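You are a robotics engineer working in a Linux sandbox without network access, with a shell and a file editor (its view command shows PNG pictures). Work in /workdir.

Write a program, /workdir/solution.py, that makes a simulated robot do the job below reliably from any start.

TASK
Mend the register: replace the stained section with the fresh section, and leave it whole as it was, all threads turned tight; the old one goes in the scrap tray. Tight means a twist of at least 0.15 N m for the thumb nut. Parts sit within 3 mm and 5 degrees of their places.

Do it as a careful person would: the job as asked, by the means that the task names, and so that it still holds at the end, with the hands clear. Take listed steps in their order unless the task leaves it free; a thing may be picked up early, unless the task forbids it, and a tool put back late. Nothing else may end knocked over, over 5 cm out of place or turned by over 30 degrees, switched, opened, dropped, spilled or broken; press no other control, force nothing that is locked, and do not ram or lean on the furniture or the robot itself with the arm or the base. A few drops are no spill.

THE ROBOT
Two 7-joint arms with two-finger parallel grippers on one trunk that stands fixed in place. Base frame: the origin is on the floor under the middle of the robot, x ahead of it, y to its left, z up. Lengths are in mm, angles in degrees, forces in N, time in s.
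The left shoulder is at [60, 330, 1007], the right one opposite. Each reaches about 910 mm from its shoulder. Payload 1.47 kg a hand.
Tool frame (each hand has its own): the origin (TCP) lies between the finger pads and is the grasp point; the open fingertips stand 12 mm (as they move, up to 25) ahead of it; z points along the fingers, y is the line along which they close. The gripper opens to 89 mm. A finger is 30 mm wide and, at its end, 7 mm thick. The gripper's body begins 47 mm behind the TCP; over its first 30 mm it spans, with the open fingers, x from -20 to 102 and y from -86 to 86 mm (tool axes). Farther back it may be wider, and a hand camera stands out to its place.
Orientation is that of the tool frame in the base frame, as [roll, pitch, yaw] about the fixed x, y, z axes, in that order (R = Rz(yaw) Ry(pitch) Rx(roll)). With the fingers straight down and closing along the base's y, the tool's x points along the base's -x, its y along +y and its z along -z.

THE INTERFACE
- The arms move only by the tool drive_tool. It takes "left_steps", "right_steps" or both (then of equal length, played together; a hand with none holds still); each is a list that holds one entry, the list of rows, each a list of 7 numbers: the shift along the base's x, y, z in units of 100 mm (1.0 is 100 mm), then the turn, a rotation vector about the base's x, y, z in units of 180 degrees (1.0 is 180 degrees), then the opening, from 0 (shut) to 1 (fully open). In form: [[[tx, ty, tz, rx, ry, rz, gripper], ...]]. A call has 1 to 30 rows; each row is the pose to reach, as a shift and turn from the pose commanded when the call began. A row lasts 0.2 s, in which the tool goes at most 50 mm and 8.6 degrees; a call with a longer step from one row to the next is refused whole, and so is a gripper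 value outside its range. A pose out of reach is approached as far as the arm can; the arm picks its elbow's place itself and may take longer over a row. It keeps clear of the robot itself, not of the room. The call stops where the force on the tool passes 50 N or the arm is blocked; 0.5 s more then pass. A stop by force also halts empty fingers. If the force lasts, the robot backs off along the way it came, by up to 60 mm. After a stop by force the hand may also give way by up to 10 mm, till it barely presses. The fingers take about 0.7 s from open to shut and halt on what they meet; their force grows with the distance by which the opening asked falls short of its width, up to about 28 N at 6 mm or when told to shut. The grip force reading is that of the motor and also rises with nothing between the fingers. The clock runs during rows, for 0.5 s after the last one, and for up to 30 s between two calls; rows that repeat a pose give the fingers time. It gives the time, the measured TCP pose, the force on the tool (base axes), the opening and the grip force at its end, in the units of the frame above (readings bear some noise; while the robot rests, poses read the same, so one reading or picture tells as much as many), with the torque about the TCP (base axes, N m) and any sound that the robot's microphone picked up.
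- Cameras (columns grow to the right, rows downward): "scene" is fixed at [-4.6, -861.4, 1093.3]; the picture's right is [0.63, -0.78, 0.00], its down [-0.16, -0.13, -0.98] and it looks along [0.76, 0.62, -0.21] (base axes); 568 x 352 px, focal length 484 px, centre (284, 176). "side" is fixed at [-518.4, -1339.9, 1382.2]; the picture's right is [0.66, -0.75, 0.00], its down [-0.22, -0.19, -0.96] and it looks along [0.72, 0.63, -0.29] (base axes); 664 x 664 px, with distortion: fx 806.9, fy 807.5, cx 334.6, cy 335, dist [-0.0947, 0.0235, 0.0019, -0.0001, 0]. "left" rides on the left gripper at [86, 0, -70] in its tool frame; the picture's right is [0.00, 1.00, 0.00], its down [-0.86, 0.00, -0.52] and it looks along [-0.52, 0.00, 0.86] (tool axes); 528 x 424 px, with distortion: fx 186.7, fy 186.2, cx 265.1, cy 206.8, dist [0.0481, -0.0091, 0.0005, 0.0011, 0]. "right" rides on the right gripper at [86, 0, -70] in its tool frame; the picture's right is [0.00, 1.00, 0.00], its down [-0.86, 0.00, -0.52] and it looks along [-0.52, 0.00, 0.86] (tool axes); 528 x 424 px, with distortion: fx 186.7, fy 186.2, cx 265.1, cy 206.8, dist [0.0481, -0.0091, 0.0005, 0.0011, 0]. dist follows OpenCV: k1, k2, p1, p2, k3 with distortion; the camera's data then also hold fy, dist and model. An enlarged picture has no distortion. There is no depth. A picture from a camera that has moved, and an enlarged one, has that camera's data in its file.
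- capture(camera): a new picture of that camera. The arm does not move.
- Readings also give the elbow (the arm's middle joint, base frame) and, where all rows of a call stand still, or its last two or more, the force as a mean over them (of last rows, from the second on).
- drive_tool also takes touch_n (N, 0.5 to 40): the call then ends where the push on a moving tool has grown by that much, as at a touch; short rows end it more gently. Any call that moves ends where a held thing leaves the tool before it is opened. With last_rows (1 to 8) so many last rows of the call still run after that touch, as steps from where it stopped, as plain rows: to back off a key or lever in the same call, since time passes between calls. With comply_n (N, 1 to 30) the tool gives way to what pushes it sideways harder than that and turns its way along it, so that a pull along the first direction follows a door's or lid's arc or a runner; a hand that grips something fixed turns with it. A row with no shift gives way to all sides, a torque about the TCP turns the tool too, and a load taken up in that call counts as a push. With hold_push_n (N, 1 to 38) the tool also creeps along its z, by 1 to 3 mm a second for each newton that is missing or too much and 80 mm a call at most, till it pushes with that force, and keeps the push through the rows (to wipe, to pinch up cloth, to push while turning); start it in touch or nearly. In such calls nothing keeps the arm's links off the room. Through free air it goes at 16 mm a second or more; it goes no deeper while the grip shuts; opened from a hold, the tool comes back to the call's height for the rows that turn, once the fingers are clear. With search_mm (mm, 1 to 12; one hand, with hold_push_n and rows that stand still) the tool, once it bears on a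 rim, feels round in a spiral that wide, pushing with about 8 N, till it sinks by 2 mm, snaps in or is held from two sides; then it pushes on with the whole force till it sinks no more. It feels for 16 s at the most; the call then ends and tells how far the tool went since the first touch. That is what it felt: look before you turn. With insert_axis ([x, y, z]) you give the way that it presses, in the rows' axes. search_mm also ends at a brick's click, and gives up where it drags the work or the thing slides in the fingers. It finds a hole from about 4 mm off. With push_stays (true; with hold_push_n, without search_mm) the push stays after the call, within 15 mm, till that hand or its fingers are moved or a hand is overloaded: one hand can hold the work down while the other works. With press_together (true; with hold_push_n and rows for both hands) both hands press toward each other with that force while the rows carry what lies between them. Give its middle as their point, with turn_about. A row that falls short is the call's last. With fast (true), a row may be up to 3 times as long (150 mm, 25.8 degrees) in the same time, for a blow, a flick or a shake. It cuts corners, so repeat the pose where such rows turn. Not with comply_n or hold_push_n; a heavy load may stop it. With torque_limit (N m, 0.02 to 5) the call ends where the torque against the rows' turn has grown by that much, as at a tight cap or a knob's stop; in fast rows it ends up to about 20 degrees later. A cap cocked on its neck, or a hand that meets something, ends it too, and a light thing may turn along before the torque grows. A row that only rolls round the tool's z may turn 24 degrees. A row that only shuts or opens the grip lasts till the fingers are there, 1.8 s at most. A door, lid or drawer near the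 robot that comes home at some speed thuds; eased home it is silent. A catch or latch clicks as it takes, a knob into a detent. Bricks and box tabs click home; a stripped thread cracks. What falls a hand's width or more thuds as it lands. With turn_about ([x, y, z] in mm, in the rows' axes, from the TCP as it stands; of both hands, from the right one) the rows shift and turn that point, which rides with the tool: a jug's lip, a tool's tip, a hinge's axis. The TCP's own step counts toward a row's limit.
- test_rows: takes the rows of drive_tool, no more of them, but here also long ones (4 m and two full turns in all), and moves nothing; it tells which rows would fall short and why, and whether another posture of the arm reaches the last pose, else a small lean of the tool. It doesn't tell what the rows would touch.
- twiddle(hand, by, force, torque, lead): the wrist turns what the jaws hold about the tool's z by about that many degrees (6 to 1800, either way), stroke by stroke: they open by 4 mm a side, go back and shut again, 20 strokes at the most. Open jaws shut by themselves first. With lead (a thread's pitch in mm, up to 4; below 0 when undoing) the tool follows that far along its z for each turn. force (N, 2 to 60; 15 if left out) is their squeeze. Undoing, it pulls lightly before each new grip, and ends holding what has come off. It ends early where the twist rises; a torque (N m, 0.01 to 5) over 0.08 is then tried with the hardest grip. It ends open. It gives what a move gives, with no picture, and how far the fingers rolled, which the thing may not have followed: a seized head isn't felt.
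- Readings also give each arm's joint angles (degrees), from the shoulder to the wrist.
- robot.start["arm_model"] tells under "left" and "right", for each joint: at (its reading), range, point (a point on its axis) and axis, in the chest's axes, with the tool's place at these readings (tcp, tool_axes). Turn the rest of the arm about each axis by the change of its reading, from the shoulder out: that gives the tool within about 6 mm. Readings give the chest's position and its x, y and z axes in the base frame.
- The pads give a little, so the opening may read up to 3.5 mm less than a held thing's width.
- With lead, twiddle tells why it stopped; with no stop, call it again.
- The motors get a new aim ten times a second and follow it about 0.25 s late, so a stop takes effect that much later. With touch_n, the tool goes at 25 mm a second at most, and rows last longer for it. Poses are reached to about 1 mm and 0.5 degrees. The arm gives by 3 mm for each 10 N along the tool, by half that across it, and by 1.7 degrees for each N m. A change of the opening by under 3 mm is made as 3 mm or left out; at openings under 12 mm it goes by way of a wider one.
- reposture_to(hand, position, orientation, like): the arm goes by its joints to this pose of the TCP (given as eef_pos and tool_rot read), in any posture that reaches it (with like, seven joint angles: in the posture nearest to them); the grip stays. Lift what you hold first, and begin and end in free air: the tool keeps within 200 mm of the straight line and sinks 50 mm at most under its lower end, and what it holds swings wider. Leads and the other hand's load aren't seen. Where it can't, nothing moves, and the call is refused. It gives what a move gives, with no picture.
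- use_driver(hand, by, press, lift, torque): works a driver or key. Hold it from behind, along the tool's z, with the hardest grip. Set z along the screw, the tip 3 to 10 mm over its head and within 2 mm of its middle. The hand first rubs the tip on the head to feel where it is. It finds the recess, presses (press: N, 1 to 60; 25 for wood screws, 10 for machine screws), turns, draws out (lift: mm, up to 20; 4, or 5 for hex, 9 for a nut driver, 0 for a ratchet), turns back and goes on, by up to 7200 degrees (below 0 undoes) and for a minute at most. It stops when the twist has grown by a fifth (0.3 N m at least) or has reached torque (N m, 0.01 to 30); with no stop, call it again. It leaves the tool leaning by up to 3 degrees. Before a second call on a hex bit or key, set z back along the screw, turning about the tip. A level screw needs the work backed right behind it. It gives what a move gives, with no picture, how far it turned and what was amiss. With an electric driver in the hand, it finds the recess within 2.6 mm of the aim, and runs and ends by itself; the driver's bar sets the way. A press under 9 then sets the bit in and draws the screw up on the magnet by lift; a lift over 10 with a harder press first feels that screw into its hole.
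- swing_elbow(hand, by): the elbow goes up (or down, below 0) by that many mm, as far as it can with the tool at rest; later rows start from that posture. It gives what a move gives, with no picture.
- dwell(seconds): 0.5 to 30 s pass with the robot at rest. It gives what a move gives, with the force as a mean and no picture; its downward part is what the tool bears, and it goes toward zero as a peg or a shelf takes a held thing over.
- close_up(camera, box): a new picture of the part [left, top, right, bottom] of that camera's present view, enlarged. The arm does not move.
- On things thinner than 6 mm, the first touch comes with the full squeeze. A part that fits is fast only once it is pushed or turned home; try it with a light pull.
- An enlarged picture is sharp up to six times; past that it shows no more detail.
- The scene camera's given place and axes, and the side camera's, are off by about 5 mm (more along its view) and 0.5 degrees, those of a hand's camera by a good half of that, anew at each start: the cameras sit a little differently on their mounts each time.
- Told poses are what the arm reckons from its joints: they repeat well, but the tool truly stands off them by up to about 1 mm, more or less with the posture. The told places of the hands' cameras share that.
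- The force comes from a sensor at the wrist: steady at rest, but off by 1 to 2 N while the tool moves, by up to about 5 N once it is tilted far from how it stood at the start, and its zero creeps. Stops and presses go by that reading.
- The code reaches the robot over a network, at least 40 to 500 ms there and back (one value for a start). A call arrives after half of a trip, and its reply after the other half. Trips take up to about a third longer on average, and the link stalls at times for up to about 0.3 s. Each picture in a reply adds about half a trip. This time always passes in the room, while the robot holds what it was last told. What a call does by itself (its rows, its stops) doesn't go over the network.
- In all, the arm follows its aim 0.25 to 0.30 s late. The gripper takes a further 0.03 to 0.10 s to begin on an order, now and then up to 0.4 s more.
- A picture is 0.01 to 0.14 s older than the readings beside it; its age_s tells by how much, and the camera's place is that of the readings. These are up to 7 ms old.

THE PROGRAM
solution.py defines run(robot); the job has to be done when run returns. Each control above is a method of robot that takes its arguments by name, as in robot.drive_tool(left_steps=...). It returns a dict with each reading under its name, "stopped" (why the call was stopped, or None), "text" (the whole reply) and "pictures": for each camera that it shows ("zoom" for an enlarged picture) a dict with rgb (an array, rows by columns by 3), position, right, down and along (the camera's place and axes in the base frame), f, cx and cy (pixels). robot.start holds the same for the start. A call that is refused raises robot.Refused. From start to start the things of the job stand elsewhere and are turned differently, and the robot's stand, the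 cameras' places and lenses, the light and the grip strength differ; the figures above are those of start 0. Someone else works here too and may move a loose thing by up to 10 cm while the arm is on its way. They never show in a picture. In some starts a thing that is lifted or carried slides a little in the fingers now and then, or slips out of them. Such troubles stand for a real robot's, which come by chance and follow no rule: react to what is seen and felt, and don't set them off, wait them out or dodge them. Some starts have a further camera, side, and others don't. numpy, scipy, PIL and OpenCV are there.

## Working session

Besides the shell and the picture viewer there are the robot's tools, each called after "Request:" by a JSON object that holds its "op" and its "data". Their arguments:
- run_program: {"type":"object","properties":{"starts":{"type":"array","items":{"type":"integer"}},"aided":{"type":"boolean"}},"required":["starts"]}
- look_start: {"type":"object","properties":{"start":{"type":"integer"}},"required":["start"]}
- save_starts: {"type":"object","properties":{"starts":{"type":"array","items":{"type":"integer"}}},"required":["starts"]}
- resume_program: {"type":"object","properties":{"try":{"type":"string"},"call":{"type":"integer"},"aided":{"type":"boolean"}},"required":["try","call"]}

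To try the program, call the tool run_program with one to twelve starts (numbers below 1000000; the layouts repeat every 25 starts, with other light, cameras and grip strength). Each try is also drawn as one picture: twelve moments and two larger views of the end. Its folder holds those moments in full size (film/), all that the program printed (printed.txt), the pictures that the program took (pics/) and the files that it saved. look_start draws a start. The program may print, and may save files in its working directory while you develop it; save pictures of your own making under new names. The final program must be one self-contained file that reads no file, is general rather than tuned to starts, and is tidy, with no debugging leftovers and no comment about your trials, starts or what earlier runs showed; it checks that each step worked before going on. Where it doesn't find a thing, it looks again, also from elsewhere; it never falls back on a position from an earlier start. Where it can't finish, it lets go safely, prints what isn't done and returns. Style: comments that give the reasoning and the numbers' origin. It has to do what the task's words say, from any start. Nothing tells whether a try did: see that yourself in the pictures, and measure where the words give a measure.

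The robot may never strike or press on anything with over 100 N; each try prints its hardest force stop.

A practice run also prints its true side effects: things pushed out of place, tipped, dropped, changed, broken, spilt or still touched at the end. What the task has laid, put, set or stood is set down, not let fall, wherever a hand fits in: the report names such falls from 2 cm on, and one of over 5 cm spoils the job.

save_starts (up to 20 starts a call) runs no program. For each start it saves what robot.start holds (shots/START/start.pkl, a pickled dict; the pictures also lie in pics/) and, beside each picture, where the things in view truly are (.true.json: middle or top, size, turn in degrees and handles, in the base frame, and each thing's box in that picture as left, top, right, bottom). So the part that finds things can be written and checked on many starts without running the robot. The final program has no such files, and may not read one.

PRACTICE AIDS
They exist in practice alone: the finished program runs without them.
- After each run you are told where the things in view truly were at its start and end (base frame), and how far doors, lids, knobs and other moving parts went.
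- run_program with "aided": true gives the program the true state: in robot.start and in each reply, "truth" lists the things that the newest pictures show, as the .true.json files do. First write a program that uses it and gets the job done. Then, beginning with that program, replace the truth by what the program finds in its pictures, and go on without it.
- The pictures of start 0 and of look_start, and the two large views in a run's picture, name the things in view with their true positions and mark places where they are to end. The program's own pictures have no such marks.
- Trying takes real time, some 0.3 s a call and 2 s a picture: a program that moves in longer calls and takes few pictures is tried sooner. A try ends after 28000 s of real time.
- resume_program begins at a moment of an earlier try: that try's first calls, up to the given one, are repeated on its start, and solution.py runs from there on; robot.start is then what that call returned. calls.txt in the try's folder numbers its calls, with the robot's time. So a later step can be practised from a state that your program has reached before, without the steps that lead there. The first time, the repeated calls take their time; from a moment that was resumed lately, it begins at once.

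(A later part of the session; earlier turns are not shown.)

View /workdir/view/m.png

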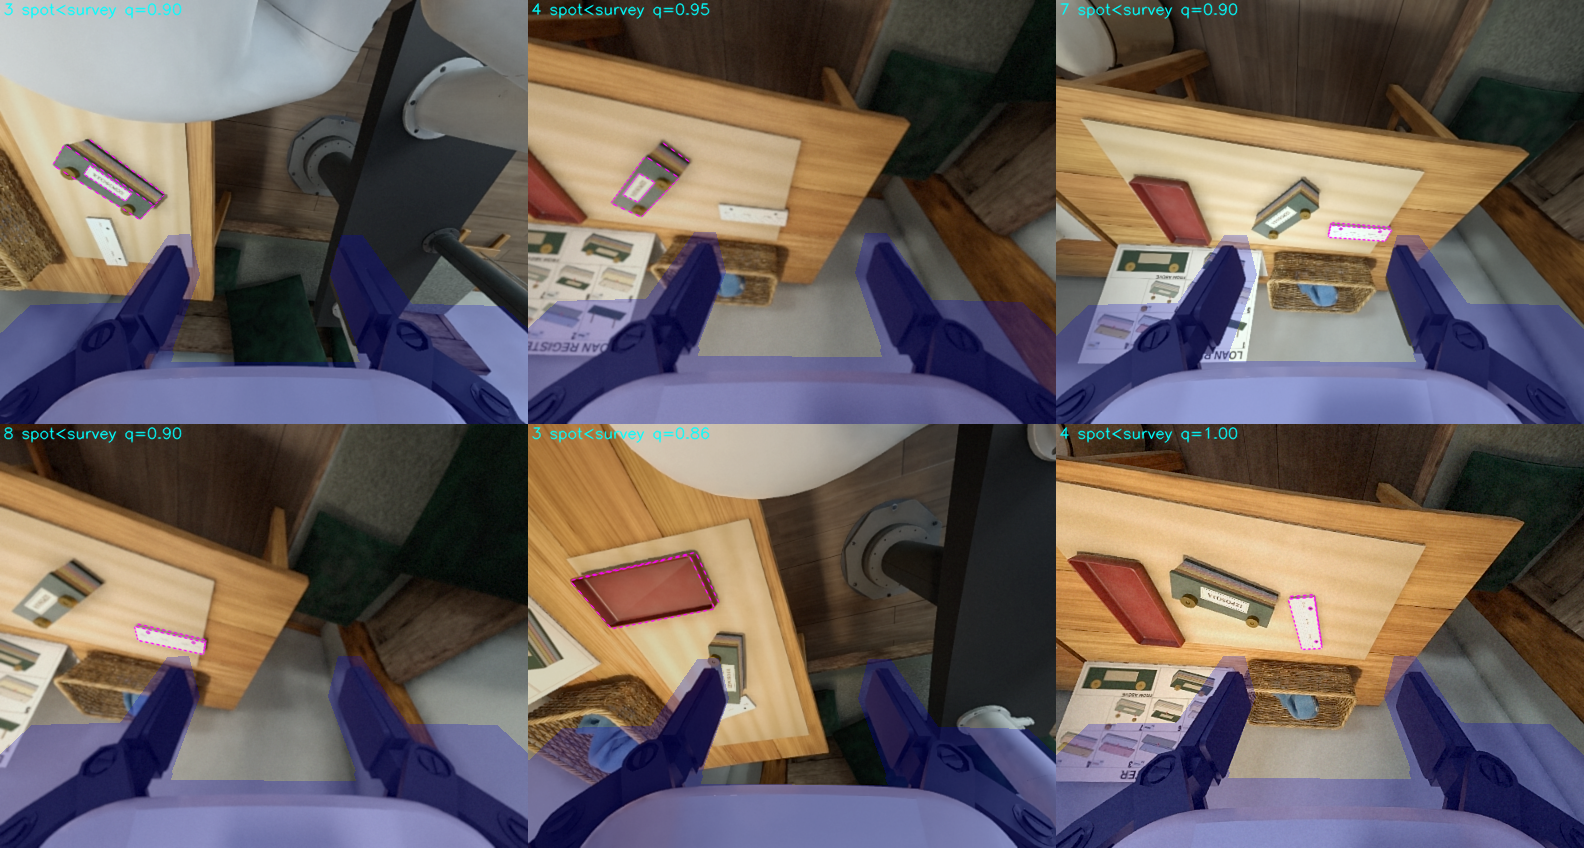

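```bash
cd /workdir && W=220 ./lg 010_start0 0 20 all | grep -v TRUTH | grep -v spot;  W=220 ./lg 010_start9 0 8 all | grep -v TRUTH; sed -n 1,12p runs/010_start0/calls.txt
```

```text
[0 0] STEP survey
[1 2] r travel<survey 20 [385.4 -256.4 1079.8] [-180 0 -88.9] F [-0.3 -0.2 -0.1] T [0.04 -0.05 0.0] g 88.9 J7 -175.4 ["right hand out of reach approached as far as the arm can: row 5 (row 5: the arm would meet the robot'
[2 4] l travel<survey 4 [539.8 109.9 1030.2] [-179.1 13.9 -176.5] F [0.1 -0.6 -0.4] T [0.07 0.02 0.01] g 88.9 J7 -146.4 
[5 8] l travel<survey 4 [480.3 215.4 1029.9] [-177.1 13.8 -166.8] F [0.4 -0.2 -0.2] T [0.03 0.05 0.0] g 88.9 J7 -147.4 
[6 10] r travel<survey 9 [480.3 -95.7 1029.7] [-179.7 13.8 -178.9] F [-0.5 0 -0.1] T [0 -0.08 0.0] g 88.9 J7 -100.6 
[8 10] STEP feel_board
[9 14] l travel<retire<use 8 [399.7 379.7 979.7] [-179.9 -0.1 -104.5] F [-0.5 -0.2 0.0] T [0.02 -0.08 0.0] g 88.9 J7 -109.9 
[10 17] r travel<feel_height<feel_board 9 [614.3 -303.1 860.2] [-179.8 -0.1 116.0] F [-0.1 0.2 -0.1] T [-0.03 -0.01 0.0] g 11.7 J7 -71 
[11 18] r settle<feel_height<feel_board 3 [614.5 -301.9 800.2] [179.7 0.4 116.1] F [-0.2 -0.3 0.2] T [0.03 -0.04 0.01] g 11.7 J7 -70.8 
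[12 21] r lower<feel_height<feel_board 13 {'touch_n': 3.0} [615.4 -302.1 771.6] [179.8 0.3 115.7] F [-0.2 0 0.5] T [-0.02 0.01 0.0] g 12.1 J7 -70.5 stopped in row 10 (right hand): the force on the tool change 
[13 22] r rise<feel_height<feel_board 5 [615 -301.3 860.3] [179.7 0.3 115.7] F [-0.2 0.3 -0.3] T [-0.04 -0.04 0.0] g 11.7 J7 -70.2 
[14 25] r travel<retire<use 7 [399.1 -379.8 979.7] [179.9 0 104.7] F [-0.2 1 -0.4] T [-0.13 -0.02 -0.01] g 88.4 J7 -52.7 
[15 28] l travel<feel_height<feel_board 12 [601.4 -47.9 859.9] [-179.9 -0.1 -147.8] F [0.3 0 -0.2] T [0 0.05 0.0] g 11.7 J7 -107.9 
[16 30] l settle<feel_height<feel_board 3 [601.1 -48.2 801.1] [-179.9 -0.1 -147.7] F [0 -0.1 0.6] T [0.01 0.01 0.0] g 11.7 J7 -107.2 
[17 32] l lower<feel_height<feel_board 13 {'touch_n': 3.0} [601.4 -48.5 772.2] [-180 -0.1 -147.7] F [-0.1 0 0.2] T [-0.01 -0.03 0.01] g 11.7 J7 -106.8 stopped in row 10 (left hand): the force on the tool changed 
[18 34] l rise<feel_height<feel_board 5 [600.8 -48.1 859.0] [-180 -0.2 -147.7] F [0.3 -0.1 -0.5] T [0.02 0.05 -0.01] g 11.7 J7 -107.5 
[18 34] STEP draw_up_register
[19 37] l travel<retire<use 12 [399.1 380.7 979.8] [179.9 0.4 -104.5] F [-0.5 0 -0.2] T [0.01 -0.06 -0.01] g 88.9 J7 -110.6 
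[20 40] r travel<ar 10 [696.9 -175.4 889.3] [179.9 0.1 133.5] F [-0.3 0.2 0.1] T [-0.02 -0.04 0.0] g 88.4 J7 -90.3 
[0 0] STEP survey
[1 2] r travel<survey 19 [456.8 -228 1023.7] [179.9 0.2 -106.5] F [0.1 0.2 0.0] T [-0.03 0.02 0.0] g 88.9 J7 -175.3 ['right hand out of reach approached as far as the arm can: row 4 (row 4: joint 7 at its end (1 is at th
[2 4] l travel<survey 4 [540.5 110.5 1029.0] [-179.2 14 -176.6] F [-0.1 0.3 0.1] T [-0.04 -0.01 0.0] g 88.9 J7 -146.3 
[4 4] spot survey [3] (694.3 -34.7 739.3 y84.9) q=0.80 0.7s
[4 4] spot survey [4] (694.9 -10.3 746.3 y84.7) q=0.73 0.7s
[4 4] spot survey [3] None q=0.00 0.1s
[4 4] spot survey [4] (662.2 -63.8 745.5 y-112.9) q=0.93 0.2s
[4 4] spot survey [3] (728.2 -266.8 733 y175.4) q=0.86 0.1s
[4 4] spot survey [4] (734.5 -286.3 733.9 y174.5) q=0.86 0.1s
[4 4] spot survey [3] (805 -136.5 747 y84.6) q=0.38 0.1s
[4 4] spot survey [4] (753.2 85.4 745.5 y8.8) q=1.00 0.2s
[4 4] STEP feel_board
[5 9] l travel<retire<use 10 [399.8 380 980.5] [-179.9 0.1 -104.3] F [-0.3 0.1 0.3] T [0 -0.03 0.0] g 88.9 J7 -100.6 
[6 14] r travel<feel_height<feel_board 21 [569.3 -194.7 848.9] [180 -0.3 -105.9] F [0.3 0.1 -0.5] T [-0.01 0.03 0.0] g 11.8 J7 162.7 
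[7 15] r settle<feel_height<feel_board 3 [569.4 -194.2 789.9] [-179.8 0 -105.9] F [0.4 0.1 -0.5] T [-0.01 0.06 0.0] g 11.8 J7 164.1 
[8 17] r lower<feel_height<feel_board 13 {'touch_n': 3.0} [569.3 -194.1 766.1] [-179.8 0 -105.8] F [0 0.3 0.2] T [-0.04 0.04 0.0] g 11.8 J7 164.5 stopped in row 8 (right hand): the force on the tool changed 
1 1.9 s drive_tool
2 3.5 s drive_tool
3 3.8 s capture
4 4.2 s capture
5 7.9 s drive_tool
6 10.5 s drive_tool
7 10.7 s capture
8 11.1 s capture
9 14.1 s drive_tool
10 16.7 s drive_tool
11 18.1 s drive_tool
12 20.7 s drive_tool
```

```bash
cd /workdir && grep -n "STEP" runs/010_start0/log.txt | cut -c1-80; W=190 ./lg 010_start0 0 400 all | grep -A14 -m1 "STEP take_nut_off" | grep -v TRUTH;  W=190 ./lg 010_start0 0 400 all | grep " take_nut_off [0-9]" | head -12
```

```text
1:[0 0] STEP survey
26:[8 10] STEP feel_board
38:[18 34] STEP draw_up_register
58:[30 58] STEP calibrate right
80:[40 72] STEP calibrate left
105:[51 89] STEP lay_out
146:[75 132] STEP take_nut_off thumb nut
200:[110 235] STEP take_nut_off thumb nut
275:[167 381] STEP take_cover_off
308:[185 407] STEP scrap_stained
356:[211 444] STEP put_plate_on fresh section 34.7 fresh
[75 132] STEP take_nut_off thumb nut
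[76 135] r travel<retire<use 10 [399.3 -380.3 979.9] [179.9 0.1 33.3] F [0.1 0.3 -0.4] T [-0.05 0.03 0.01] g 88.9 J7 -4.3 
[77 138] l travel<ar 11 [637.2 50.8 917.7] [-179.9 0 0.4] F [0 0.1 -0.2] T [-0.01 0.01 0.01] g 88.9 J7 24.9 
[78 138] fit look<ar<take_nut_off [78] (622 -3.4 746.9 y-89.6) -> (622 -3.6 746.8 y-89.5) q=1.00 
[78 138] fit look<ar<take_nut_off [78] (622 -3.6 746.8 y90.5) -> (622.4 -3.6 746.8 y90.4) q=0.72 
[79 140] l settle<reach_for<take_nut_off 4 [638.2 52.3 847.6] [-180 -0.1 0.4] F [0.2 -0.1 0.3] T [0.02 0.03 0.0] g 35.6 J7 24.6 
[80 141] l settle<reach_for<take_nut_off 1 [637.5 51.4 847.0] [-180 -0.1 0.4] F [0.2 -0.2 0.0] T [0.03 0.04 0.0] g 35.6 J7 24.7 
[81 143] l lower<reach_for<take_nut_off 5 {'touch_n': 3.0} [637.2 51.7 827.1] [-180 -0.1 0.4] F [-0.1 -0.1 0.0] T [0.02 -0.01 0.0] g 35.6 J7 24.7 
[82 146] l regrip<take_nut_off 10 [636.7 51.3 827.1] [-179.8 0.4 -149.7] F [0.1 -0.8 0.0] T [0.06 0 -0.06] g 23.1 J7 -113.5 
[83 147] l turn_nut<take_nut_off 1 [636.8 51.3 827.1] [-179.8 0.4 -149.7] F [-2.8 1.1 5.7] T [0.1 0.11 -0.06] g 23.1 J7 -113.5 
[84 152] l turn_nut<take_nut_off 18 [637.3 52.5 827.1] [179.8 0.3 120.6] F [-1.1 1 4.2] T [0.04 0.1 -0.02] g 22.4 J7 134.1 
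[85 157] l regrip<take_nut_off 15 [637 51.4 827.9] [-179.7 0.2 -149.3] F [1.9 -1.7 1.4] T [-0.03 0.04 0.01] g 22.4 J7 -112.9 
[86 160] l turn_nut<take_nut_off 12 [636.4 52.7 828.1] [-179.9 -0.1 120.6] F [-1.6 1.7 1.3] T [0.04 0.02 0.02] g 22.4 J7 134.8 
[101 219] l take_nut_off 1 [637 52 835.8] [-179.9 0.2 120.5] F [-0.3 -0.3 -0.4] T [0.05 -0.04 0.0] g 22.4 J7 134.8 
[102 220] l take_nut_off 3 [636.9 51.8 836.5] [-179.8 0.2 120.5] F [0 -0.5 -0.5] T [0.07 0 0.01] g 22.4 J7 134.9 
[135 320] r take_nut_off 1 [640.8 -57.3 836.8] [179.8 0 152.4] F [-0.6 0.3 -0.5] T [-0.05 -0.08 0.0] g 22.4 J7 -96.6 
[136 321] r take_nut_off 3 [640.7 -57.1 836.6] [179.8 0 152.4] F [-0.6 0.3 -0.4] T [-0.04 -0.07 0.0] g 22.4 J7 -96.6 
[137 322] r take_nut_off 1 [640.8 -57.1 834.0] [179.8 0 152.4] F [-0.1 0.5 -0.3] T [-0.08 -0.01 0.0] g 22.4 J7 -96.5 
[140 331] r take_nut_off 1 [640.4 -57.1 836.3] [179.8 -0.1 152.2] F [-0.5 0.4 -0.6] T [-0.06 -0.07 -0.01] g 22 J7 -96.4 
[141 332] r take_nut_off 3 [640.5 -57.1 836.3] [179.8 -0.1 152.2] F [-0.5 0.5 -0.6] T [-0.07 -0.07 -0.01] g 22 J7 -96.4 
[142 333] r take_nut_off 1 [640.6 -57.3 834.1] [179.8 -0.1 152.1] F [-0.4 0.4 -0.5] T [-0.06 -0.05 0.0] g 22 J7 -96.3 
[145 342] r take_nut_off 1 [640.8 -57.1 836.4] [179.8 0.2 152.4] F [-0.4 0.3 -0.3] T [-0.04 -0.05 -0.01] g 22 J7 -96.4 
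[146 344] r take_nut_off 3 [640.8 -57.1 836.2] [179.8 0.2 152.4] F [-0.3 0.4 -0.4] T [-0.06 -0.04 -0.01] g 22 J7 -96.4 
[147 344] r take_nut_off 1 [640.7 -56.9 834.0] [179.8 0.2 152.4] F [-0.4 0.2 -0.5] T [-0.02 -0.05 0.0] g 22 J7 -96.4 
[150 353] r take_nut_off 1 [640.8 -57.4 836.2] [180 -0.1 152.0] F [-0.1 0.6 -0.6] T [-0.09 0 0.0] g 22 J7 -96.3 
```

```bash
cd /workdir && ls runs; grep -l "hold_push_n" runs/*/solution.py; for d in runs/00[6-8]*; do echo $d; wc -l $d/printed.txt; done; grep -h "check_grip" runs/010_start9/log.txt | cut -c1-170 | sed -n '2~2p' | head -30
```

```text
003_start1
004_start1
005_start1
006_start1
007_start1
008_start1
009_start18
009_start22
009_start5
009_start6
010_start0
010_start9
runs/003_start1/solution.py
runs/004_start1/solution.py
runs/005_start1/solution.py
runs/006_start1/solution.py
runs/007_start1/solution.py
runs/008_start1/solution.py
runs/009_start18/solution.py
runs/009_start22/solution.py
runs/009_start5/solution.py
runs/009_start6/solution.py
runs/010_start0/solution.py
runs/010_start9/solution.py
runs/006_start1
95 runs/006_start1/printed.txt
runs/007_start1
53 runs/007_start1/printed.txt
runs/008_start1
125 runs/008_start1/printed.txt
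[60 87]     fit check_grip<lift<pick<fetch [60] (753.3 83.1 752.3 y8.8 t0.3) -> (753.3 83.1 752.3 y8.9 t0.3) q=0.97 
[66 93]     fit check_grip<set_down<park<fetch [66] (705.0 139.8 752.9 y-20.9 t0.2) -> (705.0 139.8 752.9 y-20.9 t0.2) q=1.00 
[99 177]     fit check_grip<lift<take_nut_off [99] (611.1 53.8 815.5 y-58.9) -> (611.1 53.8 815.5 y-57.7) q=1.00 
[103 181]     fit check_grip<set_down<park<take_nut_off [103] (573.7 197.1 761.8 y-56.3 t0.1) -> (573.7 197.1 761.8 y-54.9 t0.1) q=1.00 
[140 272]     fit check_grip<lift<take_nut_off [140] (614.5 -57.8 815.4 y-30.6 t0.1) -> (614.5 -57.8 815.5 y-31.9 t0.1) q=1.00 
[144 276]     fit check_grip<set_down<park<take_nut_off [144] (597.2 -161.3 752.5 y-33.1) -> (597.2 -161.3 752.5 y-34.3) q=1.00 
[172 312]     fit check_grip<lift<pick<take_cover_off [172] (598.0 -3.0 815.9 y-87.9 t0.4) -> (598.0 -3.0 815.9 y-87.9 t0.4) q=1.00 
[176 316]     fit check_grip<set_down<take_cover_off [176] (707.7 -102.3 752.8 y-102.8 t0.2) -> (707.7 -102.3 752.8 y-102.8 t0.2) q=1.00 
[194 338]     fit check_grip<lift<pick<scrap_stained [194] (597.1 -3.3 814.1 y-88.2 t0.5) -> (597.0 -3.1 814.4 y-88.1 t0.3) q=0.88 
[198 343]     fit check_grip<set_down<scrap_stained [198] (724.7 -272.0 779.5 y175.0 t0.5) -> (724.6 -272.0 779.5 y175.0 t0.5) q=0.83 
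[211 363]     fit check_grip<lift<pick<put_plate_on [211] (705.9 140.5 752.6 y-21.0 t0.3) -> (705.9 140.5 752.6 y-21.0 t0.3) q=1.00 
[220 373]     fit check_grip<set_down<park<clear_hands [220] (698.4 122.6 752.6 y-72.8 t0.3) -> (698.4 122.6 752.6 y-72.8 t0.3) q=1.00 
[250 421]     fit check_grip<lift<pick<put_plate_on [250] (697.6 120.9 754.2 y-72.8 t0.4) -> (697.6 120.9 754.2 y-72.8 t0.4) q=1.00 
[258 427]     fit check_grip<slip_over_posts<put_plate_on [258] (597.1 -2.0 815.3 y-88.1 t1.5) -> (597.1 -2.0 815.4 y-88.1 t1.6) q=1.00 
[271 440]     fit check_grip<set_down<park<clear_hands [271] (703.7 126.0 753.4 y-88.1 t0.1) -> (703.7 126.0 753.4 y-88.1 t0.1) q=1.00 
[284 454]     fit check_grip<lift<pick<put_plate_on [284] (702.4 124.9 751.4 y-88.0 t0.5) -> (702.4 124.9 751.4 y-88.0 t0.4) q=1.00 
[293 460]     fit check_grip<slip_over_posts<put_plate_on [293] (596.5 -2.7 814.9 y-88.3 t1.2) -> (596.5 -2.7 814.9 y-88.3 t1.2) q=1.00 
[320 492]     fit check_grip<lift<pick<put_plate_on [320] (692.2 102.7 752.9 y-90.7 t0.2) -> (692.2 102.7 752.9 y-90.7 t0.2) q=1.00 
[329 498]     fit check_grip<slip_over_posts<put_plate_on [329] (594.2 -4.1 813.7 y-87.1 t1.3) -> (594.2 -4.1 813.7 y-87.1 t1.4) q=1.00 
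```

```bash
cd /workdir && cut -c1-170 runs/008_start1/printed.txt | sed 's/  */ /g' | sed -n '40,110p'; grep -h "check_grip" runs/010_start9/log.txt | cut -c1-170 | sed -n '1~2p' | sed -n '1,2p;7,15p'; grep -m3 STATE runs/010_start9/log.txt | tail -1 | cut -c1-200
```

```text
back t 417.6 [588.5, 50.5, 839.6] [-180.0, 0.0, -174.6] F [-0.1, -0.1, 0.0] T [0.02, -0.01, 0.01] gap 32.4 0.1 J7 175.6 stop None
shut cmd [588.6 50.4 840.6] t 418.7 [589.0, 50.6, 839.3] [180.0, 0.0, -175.0] F [0.0, -0.1, 2.4] T [0.04, 0.03, -0.01] gap 22.3 28.1 J7 175.3 stop None
roll t 423.3 [588.6, 49.9, 838.7] [-179.8, 0.1, -85.2] F [-0.4, 0.6, 3.3] T [0.07, -0.02, 0.03] gap 22.1 27.2 J7 -92.2 stop None
dwell t 424.4 [588.7, 49.8, 838.7] [-179.8, 0.1, -85.2] F [-0.5, 0.5, 3.5] T [0.06, -0.02, 0.03] gap 22.1 27.6 J7 -92.2 stop None
 T register back board [622.0, 4.0, 788.0] -38.0 0
 T thumb nut [588.0, 50.0, 818.0] 72.0 0
open cmd [588.6 50.4 839.8] t 425.4 [589.0, 49.9, 838.6] [-179.9, 0.1, -85.0] F [0.1, -0.3, 0.5] T [0.05, 0.02, -0.01] gap 32.4 0.2 J7 -92.0 stop None
back t 428.5 [588.7, 49.9, 837.6] [-180.0, 0.0, -175.0] F [-0.1, -0.2, 0.1] T [0.03, -0.01, 0.01] gap 32.4 0.0 J7 175.3 stop None
shut cmd [588.6 50.4 839.3] t 429.5 [589.0, 49.9, 838.2] [-180.0, 0.1, -174.9] F [-0.4, 0.3, 2.3] T [0.0, 0.02, 0.02] gap 22.3 27.6 J7 175.4 stop None
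roll t 433.3 [588.8, 50.0, 837.1] [-179.8, 0.1, -85.3] F [-0.4, -0.8, 4.0] T [0.06, -0.02, 0.03] gap 22.1 28.0 J7 -92.4 stop None
dwell t 434.4 [588.9, 50.0, 837.1] [-179.8, 0.1, -85.4] F [-0.3, -0.4, 3.7] T [0.07, -0.02, 0.03] gap 22.1 28.1 J7 -92.5 stop None
 T register back board [622.0, 3.0, 788.0] -38.0 0
 T thumb nut [589.0, 50.0, 817.0] 162.0 0
open cmd [588.6 50.4 838.6] t 435.4 [588.8, 49.9, 836.2] [-179.8, 0.1, -84.9] F [0.1, -0.1, 0.1] T [0.02, 0.01, 0.0] gap 32.4 0.0 J7 -92.1 stop None
back t 438.5 [588.6, 49.8, 836.6] [-180.0, -0.1, -174.8] F [0.2, 0.1, 0.4] T [0.0, 0.03, 0.01] gap 32.4 0.1 J7 175.5 stop None
shut cmd [588.6 50.4 838.2] t 439.5 [588.6, 50.1, 836.7] [-180.0, -0.1, -174.8] F [0.2, 0.4, 0.4] T [-0.01, 0.04, 0.03] gap 22.3 28.7 J7 175.5 stop None
roll t 443.0 [589.0, 50.0, 835.8] [-179.8, -0.1, -85.3] F [-0.6, -1.7, 1.0] T [-0.02, -0.02, 0.0] gap 22.3 28.2 J7 -92.6 stop None
dwell t 444.1 [589.1, 50.1, 835.8] [-179.8, 0.0, -85.1] F [-0.9, -1.3, 0.5] T [-0.01, 0.0, -0.01] gap 22.3 27.8 J7 -92.4 stop None
 T register back board [622.0, 4.0, 788.0] -38.0 0
 T thumb nut [589.0, 51.0, 816.0] -108.0 0
open cmd [588.6 50.4 837.4] t 445.5 [589.1, 50.2, 835.8] [-179.8, 0.0, -85.1] F [0.0, 0.0, 0.4] T [0.02, -0.01, 0.01] gap 32.4 0.1 J7 -92.4 stop None
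back t 448.5 [589.2, 49.9, 835.3] [-179.9, -0.1, -174.9] F [0.0, 0.0, 0.1] T [0.01, 0.0, 0.01] gap 32.4 0.1 J7 175.4 stop None
shut cmd [588.6 50.4 836.7] t 449.5 [589.2, 50.2, 835.3] [-179.9, -0.1, -175.0] F [-0.3, 0.2, 2.2] T [0.0, 0.03, 0.02] gap 22.3 27.8 J7 175.3 stop None
roll t 453.0 [589.0, 49.9, 834.3] [-179.8, -0.1, -85.3] F [0.3, -0.2, 3.3] T [0.04, 0.0, 0.02] gap 22.3 27.6 J7 -92.8 stop None
dwell t 454.1 [589.0, 49.9, 834.3] [-179.8, -0.1, -85.3] F [0.2, -0.1, 3.3] T [0.04, 0.01, 0.01] gap 22.1 28.0 J7 -92.8 stop None
 T register back board [622.0, 4.0, 788.0] -38.0 0
 T thumb nut [589.0, 50.0, 816.0] -18.0 0
open cmd [588.6 50.4 836. ] t 455.1 [589.1, 49.9, 833.8] [-179.8, -0.1, -84.8] F [0.7, 0.0, 1.3] T [0.03, -0.01, 0.01] gap 32.4 0.1 J7 -92.3 stop None
back t 458.2 [588.9, 49.9, 834.0] [-180.0, -0.1, -174.6] F [0.0, 0.0, 0.1] T [0.01, 0.01, 0.02] gap 32.4 0.1 J7 175.6 stop None
shut cmd [588.6 50.4 835.3] t 459.5 [588.8, 49.4, 834.3] [-179.9, -0.1, -175.0] F [-0.4, -0.5, 3.0] T [0.07, 0.01, 0.0] gap 22.1 28.2 J7 175.3 stop None
roll t 461.0 [589.1, 49.9, 834.2] [-179.9, 0.2, 128.5] F [0.6, -0.2, 1.2] T [0.05, -0.03, -0.03] gap 22.1 27.8 J7 118.9 stop stopped in row 4 (left hand): the torque grew
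dwell t 462.0 [589.0, 49.9, 834.2] [-179.9, 0.2, 128.5] F [0.0, -0.1, 0.7] T [0.02, -0.02, -0.02] gap 22.1 27.6 J7 118.9 stop None
 T register back board [622.0, 3.0, 788.0] -38.0 0
 T thumb nut [589.0, 49.0, 815.0] -74.0 0
push cmd [589.1 49.9 834.2] t 463.9 [589.5, 50.0, 834.1] [-179.9, 0.3, 128.5] F [-6.1, 1.1, 17.7] T [0.04, 0.26, -0.04] gap 22.1 27.8 J7 118.9 stop None
dwell t 464.9 [589.8, 50.0, 834.2] [-179.9, 0.3, 128.5] F [-5.2, 0.9, 17.4] T [0.03, 0.25, -0.05] gap 22.1 27.7 J7 118.9 stop None
 T register back board [623.0, 3.0, 788.0] -38.0 0
 T thumb nut [590.0, 49.0, 815.0] -74.0 0
tight t 466.0 [590.1, 50.1, 834.2] [180.0, 0.5, 122.6] F [-3.9, -0.2, 17.2] T [0.05, 0.31, 0.12] gap 22.1 27.4 J7 113.0 stop None
dwell t 467.1 [590.3, 50.2, 834.2] [-180.0, 0.6, 122.5] F [-3.1, -0.1, 16.9] T [0.06, 0.3, 0.06] gap 22.1 28.2 J7 112.8 stop None
 T register back board [624.0, 3.0, 788.0] -38.0 0
 T thumb nut [590.0, 49.0, 815.0] -80.0 0
tight t 468.1 [590.7, 50.0, 834.1] [180.0, 0.5, 117.0] F [-3.2, 1.1, 16.5] T [0.09, 0.29, 0.13] gap 22.1 27.9 J7 107.5 stop None
dwell t 469.2 [590.9, 50.0, 834.1] [180.0, 0.5, 116.9] F [-2.4, 1.0, 16.5] T [0.06, 0.31, 0.1] gap 22.1 28.1 J7 107.4 stop None
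 T register back board [624.0, 3.0, 788.0] -38.0 0
 T thumb nut [591.0, 49.0, 815.0] -86.0 0
tight t 470.2 [591.1, 50.0, 834.1] [179.9, 0.6, 111.1] F [-0.4, -0.5, 16.1] T [0.1, 0.28, 0.15] gap 22.1 27.8 J7 101.4 stop None
dwell t 471.3 [591.1, 50.0, 834.1] [179.9, 0.6, 111.0] F [-0.3, -0.6, 16.3] T [0.08, 0.29, 0.12] gap 22.1 28.2 J7 101.3 stop None
 T register back board [624.0, 3.0, 788.0] -39.0 0
 T thumb nut [591.0, 49.0, 815.0] -92.0 0
tight t 472.4 [591.2, 50.1, 834.1] [179.9, 0.6, 105.1] F [-0.7, -0.3, 16.0] T [0.06, 0.3, 0.17] gap 22.1 27.7 J7 95.5 stop None
dwell t 473.4 [591.4, 50.2, 833.9] [179.9, 0.7, 105.0] F [-0.2, -0.1, 15.7] T [0.04, 0.31, 0.13] gap 22.1 27.9 J7 95.4 stop None
 T register back board [624.0, 3.0, 788.0] -39.0 0
 T thumb nut [591.0, 49.0, 815.0] -98.0 0
tight t 474.5 [591.5, 50.2, 833.9] [179.9, 0.6, 98.9] F [-0.1, -0.5, 16.0] T [0.08, 0.32, 0.19] gap 22.1 28.1 J7 89.4 stop None
dwell t 475.6 [591.5, 50.2, 833.9] [179.9, 0.6, 98.8] F [0.0, -0.6, 15.8] T [0.1, 0.32, 0.15] gap 22.1 27.8 J7 89.3 stop None
 T register back board [624.0, 2.0, 788.0] -39.0 0
 T thumb nut [591.0, 50.0, 815.0] -104.0 0
tight t 476.8 [591.7, 50.2, 833.9] [179.9, 0.6, 93.1] F [-0.7, -0.4, 16.1] T [-0.08, 0.11, 0.24] gap 22.1 27.3 J7 83.7 stop None
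dwell t 477.9 [591.7, 50.3, 833.9] [179.9, 0.6, 93.0] F [-0.6, -0.3, 16.1] T [-0.03, 0.14, 0.19] gap 22.1 28.0 J7 83.6 stop None
 T register back board [624.0, 2.0, 788.0] -39.0 0
 T thumb nut [591.0, 50.0, 815.0] -110.0 0
tight t 478.9 [591.8, 50.3, 833.9] [179.8, 0.6, 87.2] F [-0.2, -0.6, 16.0] T [0.1, 0.34, 0.19] gap 22.1 28.4 J7 77.7 stop None
dwell t 480.0 [591.9, 50.3, 833.9] [179.8, 0.6, 87.1] F [0.0, -0.5, 16.0] T [0.09, 0.34, 0.16] gap 22.1 27.8 J7 77.6 stop None
 T register back board [624.0, 2.0, 788.0] -39.0 0
 T thumb nut [591.0, 50.0, 815.0] -116.0 0
tight t 481.1 [591.7, 50.4, 834.1] [179.9, 0.5, 80.9] F [-1.6, -0.7, 16.5] T [-0.01, 0.17, 0.25] gap 22.1 27.7 J7 71.6 stop None
dwell t 482.1 [591.7, 50.5, 834.1] [179.8, 0.5, 80.7] F [-0.5, -0.5, 16.1] T [-0.02, 0.15, 0.19] gap 22.1 27.1 J7 71.4 stop None
 T register back board [623.0, 2.0, 788.0] -40.0 0
 T thumb nut [591.0, 50.0, 815.0] -122.0 0
tight t 483.2 [591.7, 50.4, 834.1] [179.7, 0.5, 75.2] F [0.2, 0.1, 15.9] T [0.15, 0.31, 0.23] gap 22.1 27.5 J7 65.9 stop None
[60 87]     fit check_grip<lift<pick<fetch [60] (753.1 83.3 752.1 y8.6) -> (753.3 83.1 752.3 y8.8 t0.3) q=0.97 
[66 93]     fit check_grip<set_down<park<fetch [66] (705.1 140.0 753.2 y-20.9 t0.2) -> (705.0 139.8 752.9 y-20.9 t0.2) q=1.00 
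[172 312]     fit check_grip<lift<pick<take_cover_off [172] (597.3 -2.5 815.3 y-87.9 t0.3) -> (598.0 -3.0 815.9 y-87.9 t0.4) q=1.00 
[176 316]     fit check_grip<set_down<take_cover_off [176] (707.1 -99.7 753.2 y-102.7 t0.3) -> (707.7 -102.3 752.8 y-102.8 t0.2) q=1.00 
[194 338]     fit check_grip<lift<pick<scrap_stained [194] (597.9 -2.8 814.2 y-88.2) -> (597.1 -3.3 814.1 y-88.2 t0.5) q=0.88 
[198 343]     fit check_grip<set_down<scrap_stained [198] (723.9 -271.3 778.6 y174.9 t0.2) -> (724.7 -272.0 779.5 y175.0 t0.5) q=0.83 
[211 363]     fit check_grip<lift<pick<put_plate_on [211] (705.5 141.4 751.4 y-20.9 t0.1) -> (705.9 140.5 752.6 y-21.0 t0.3) q=1.00 
[220 373]     fit check_grip<set_down<park<clear_hands [220] (697.9 122.3 752.5 y-72.8 t0.4) -> (698.4 122.6 752.6 y-72.8 t0.3) q=1.00 
[250 421]     fit check_grip<lift<pick<put_plate_on [250] (698.0 121.4 752.5 y-72.7) -> (697.6 120.9 754.2 y-72.8 t0.4) q=1.00 
[258 427]     fit check_grip<slip_over_posts<put_plate_on [258] (597.4 -1.8 816.0 y-88.0 t1.4) -> (597.1 -2.0 815.3 y-88.1 t1.5) q=1.00 
[271 440]     fit check_grip<set_down<park<clear_hands [271] (703.2 125.4 753.2 y-88.1 t0.3) -> (703.7 126.0 753.4 y-88.1 t0.1) q=1.00 
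[31 53] STATE {'arms': [(740.75, [0.0, 0.0, 0.0, 0.0, 0.0, 0.0]), (740.15, [0.0, 0.0, 0.0, 0.0, 0.0, 0.0])], 'things': [[694.3, -34.7, 740.45, 84.86], [597.69, -1.2, 740.75, -90.0], [734.52, -286.32, 
```

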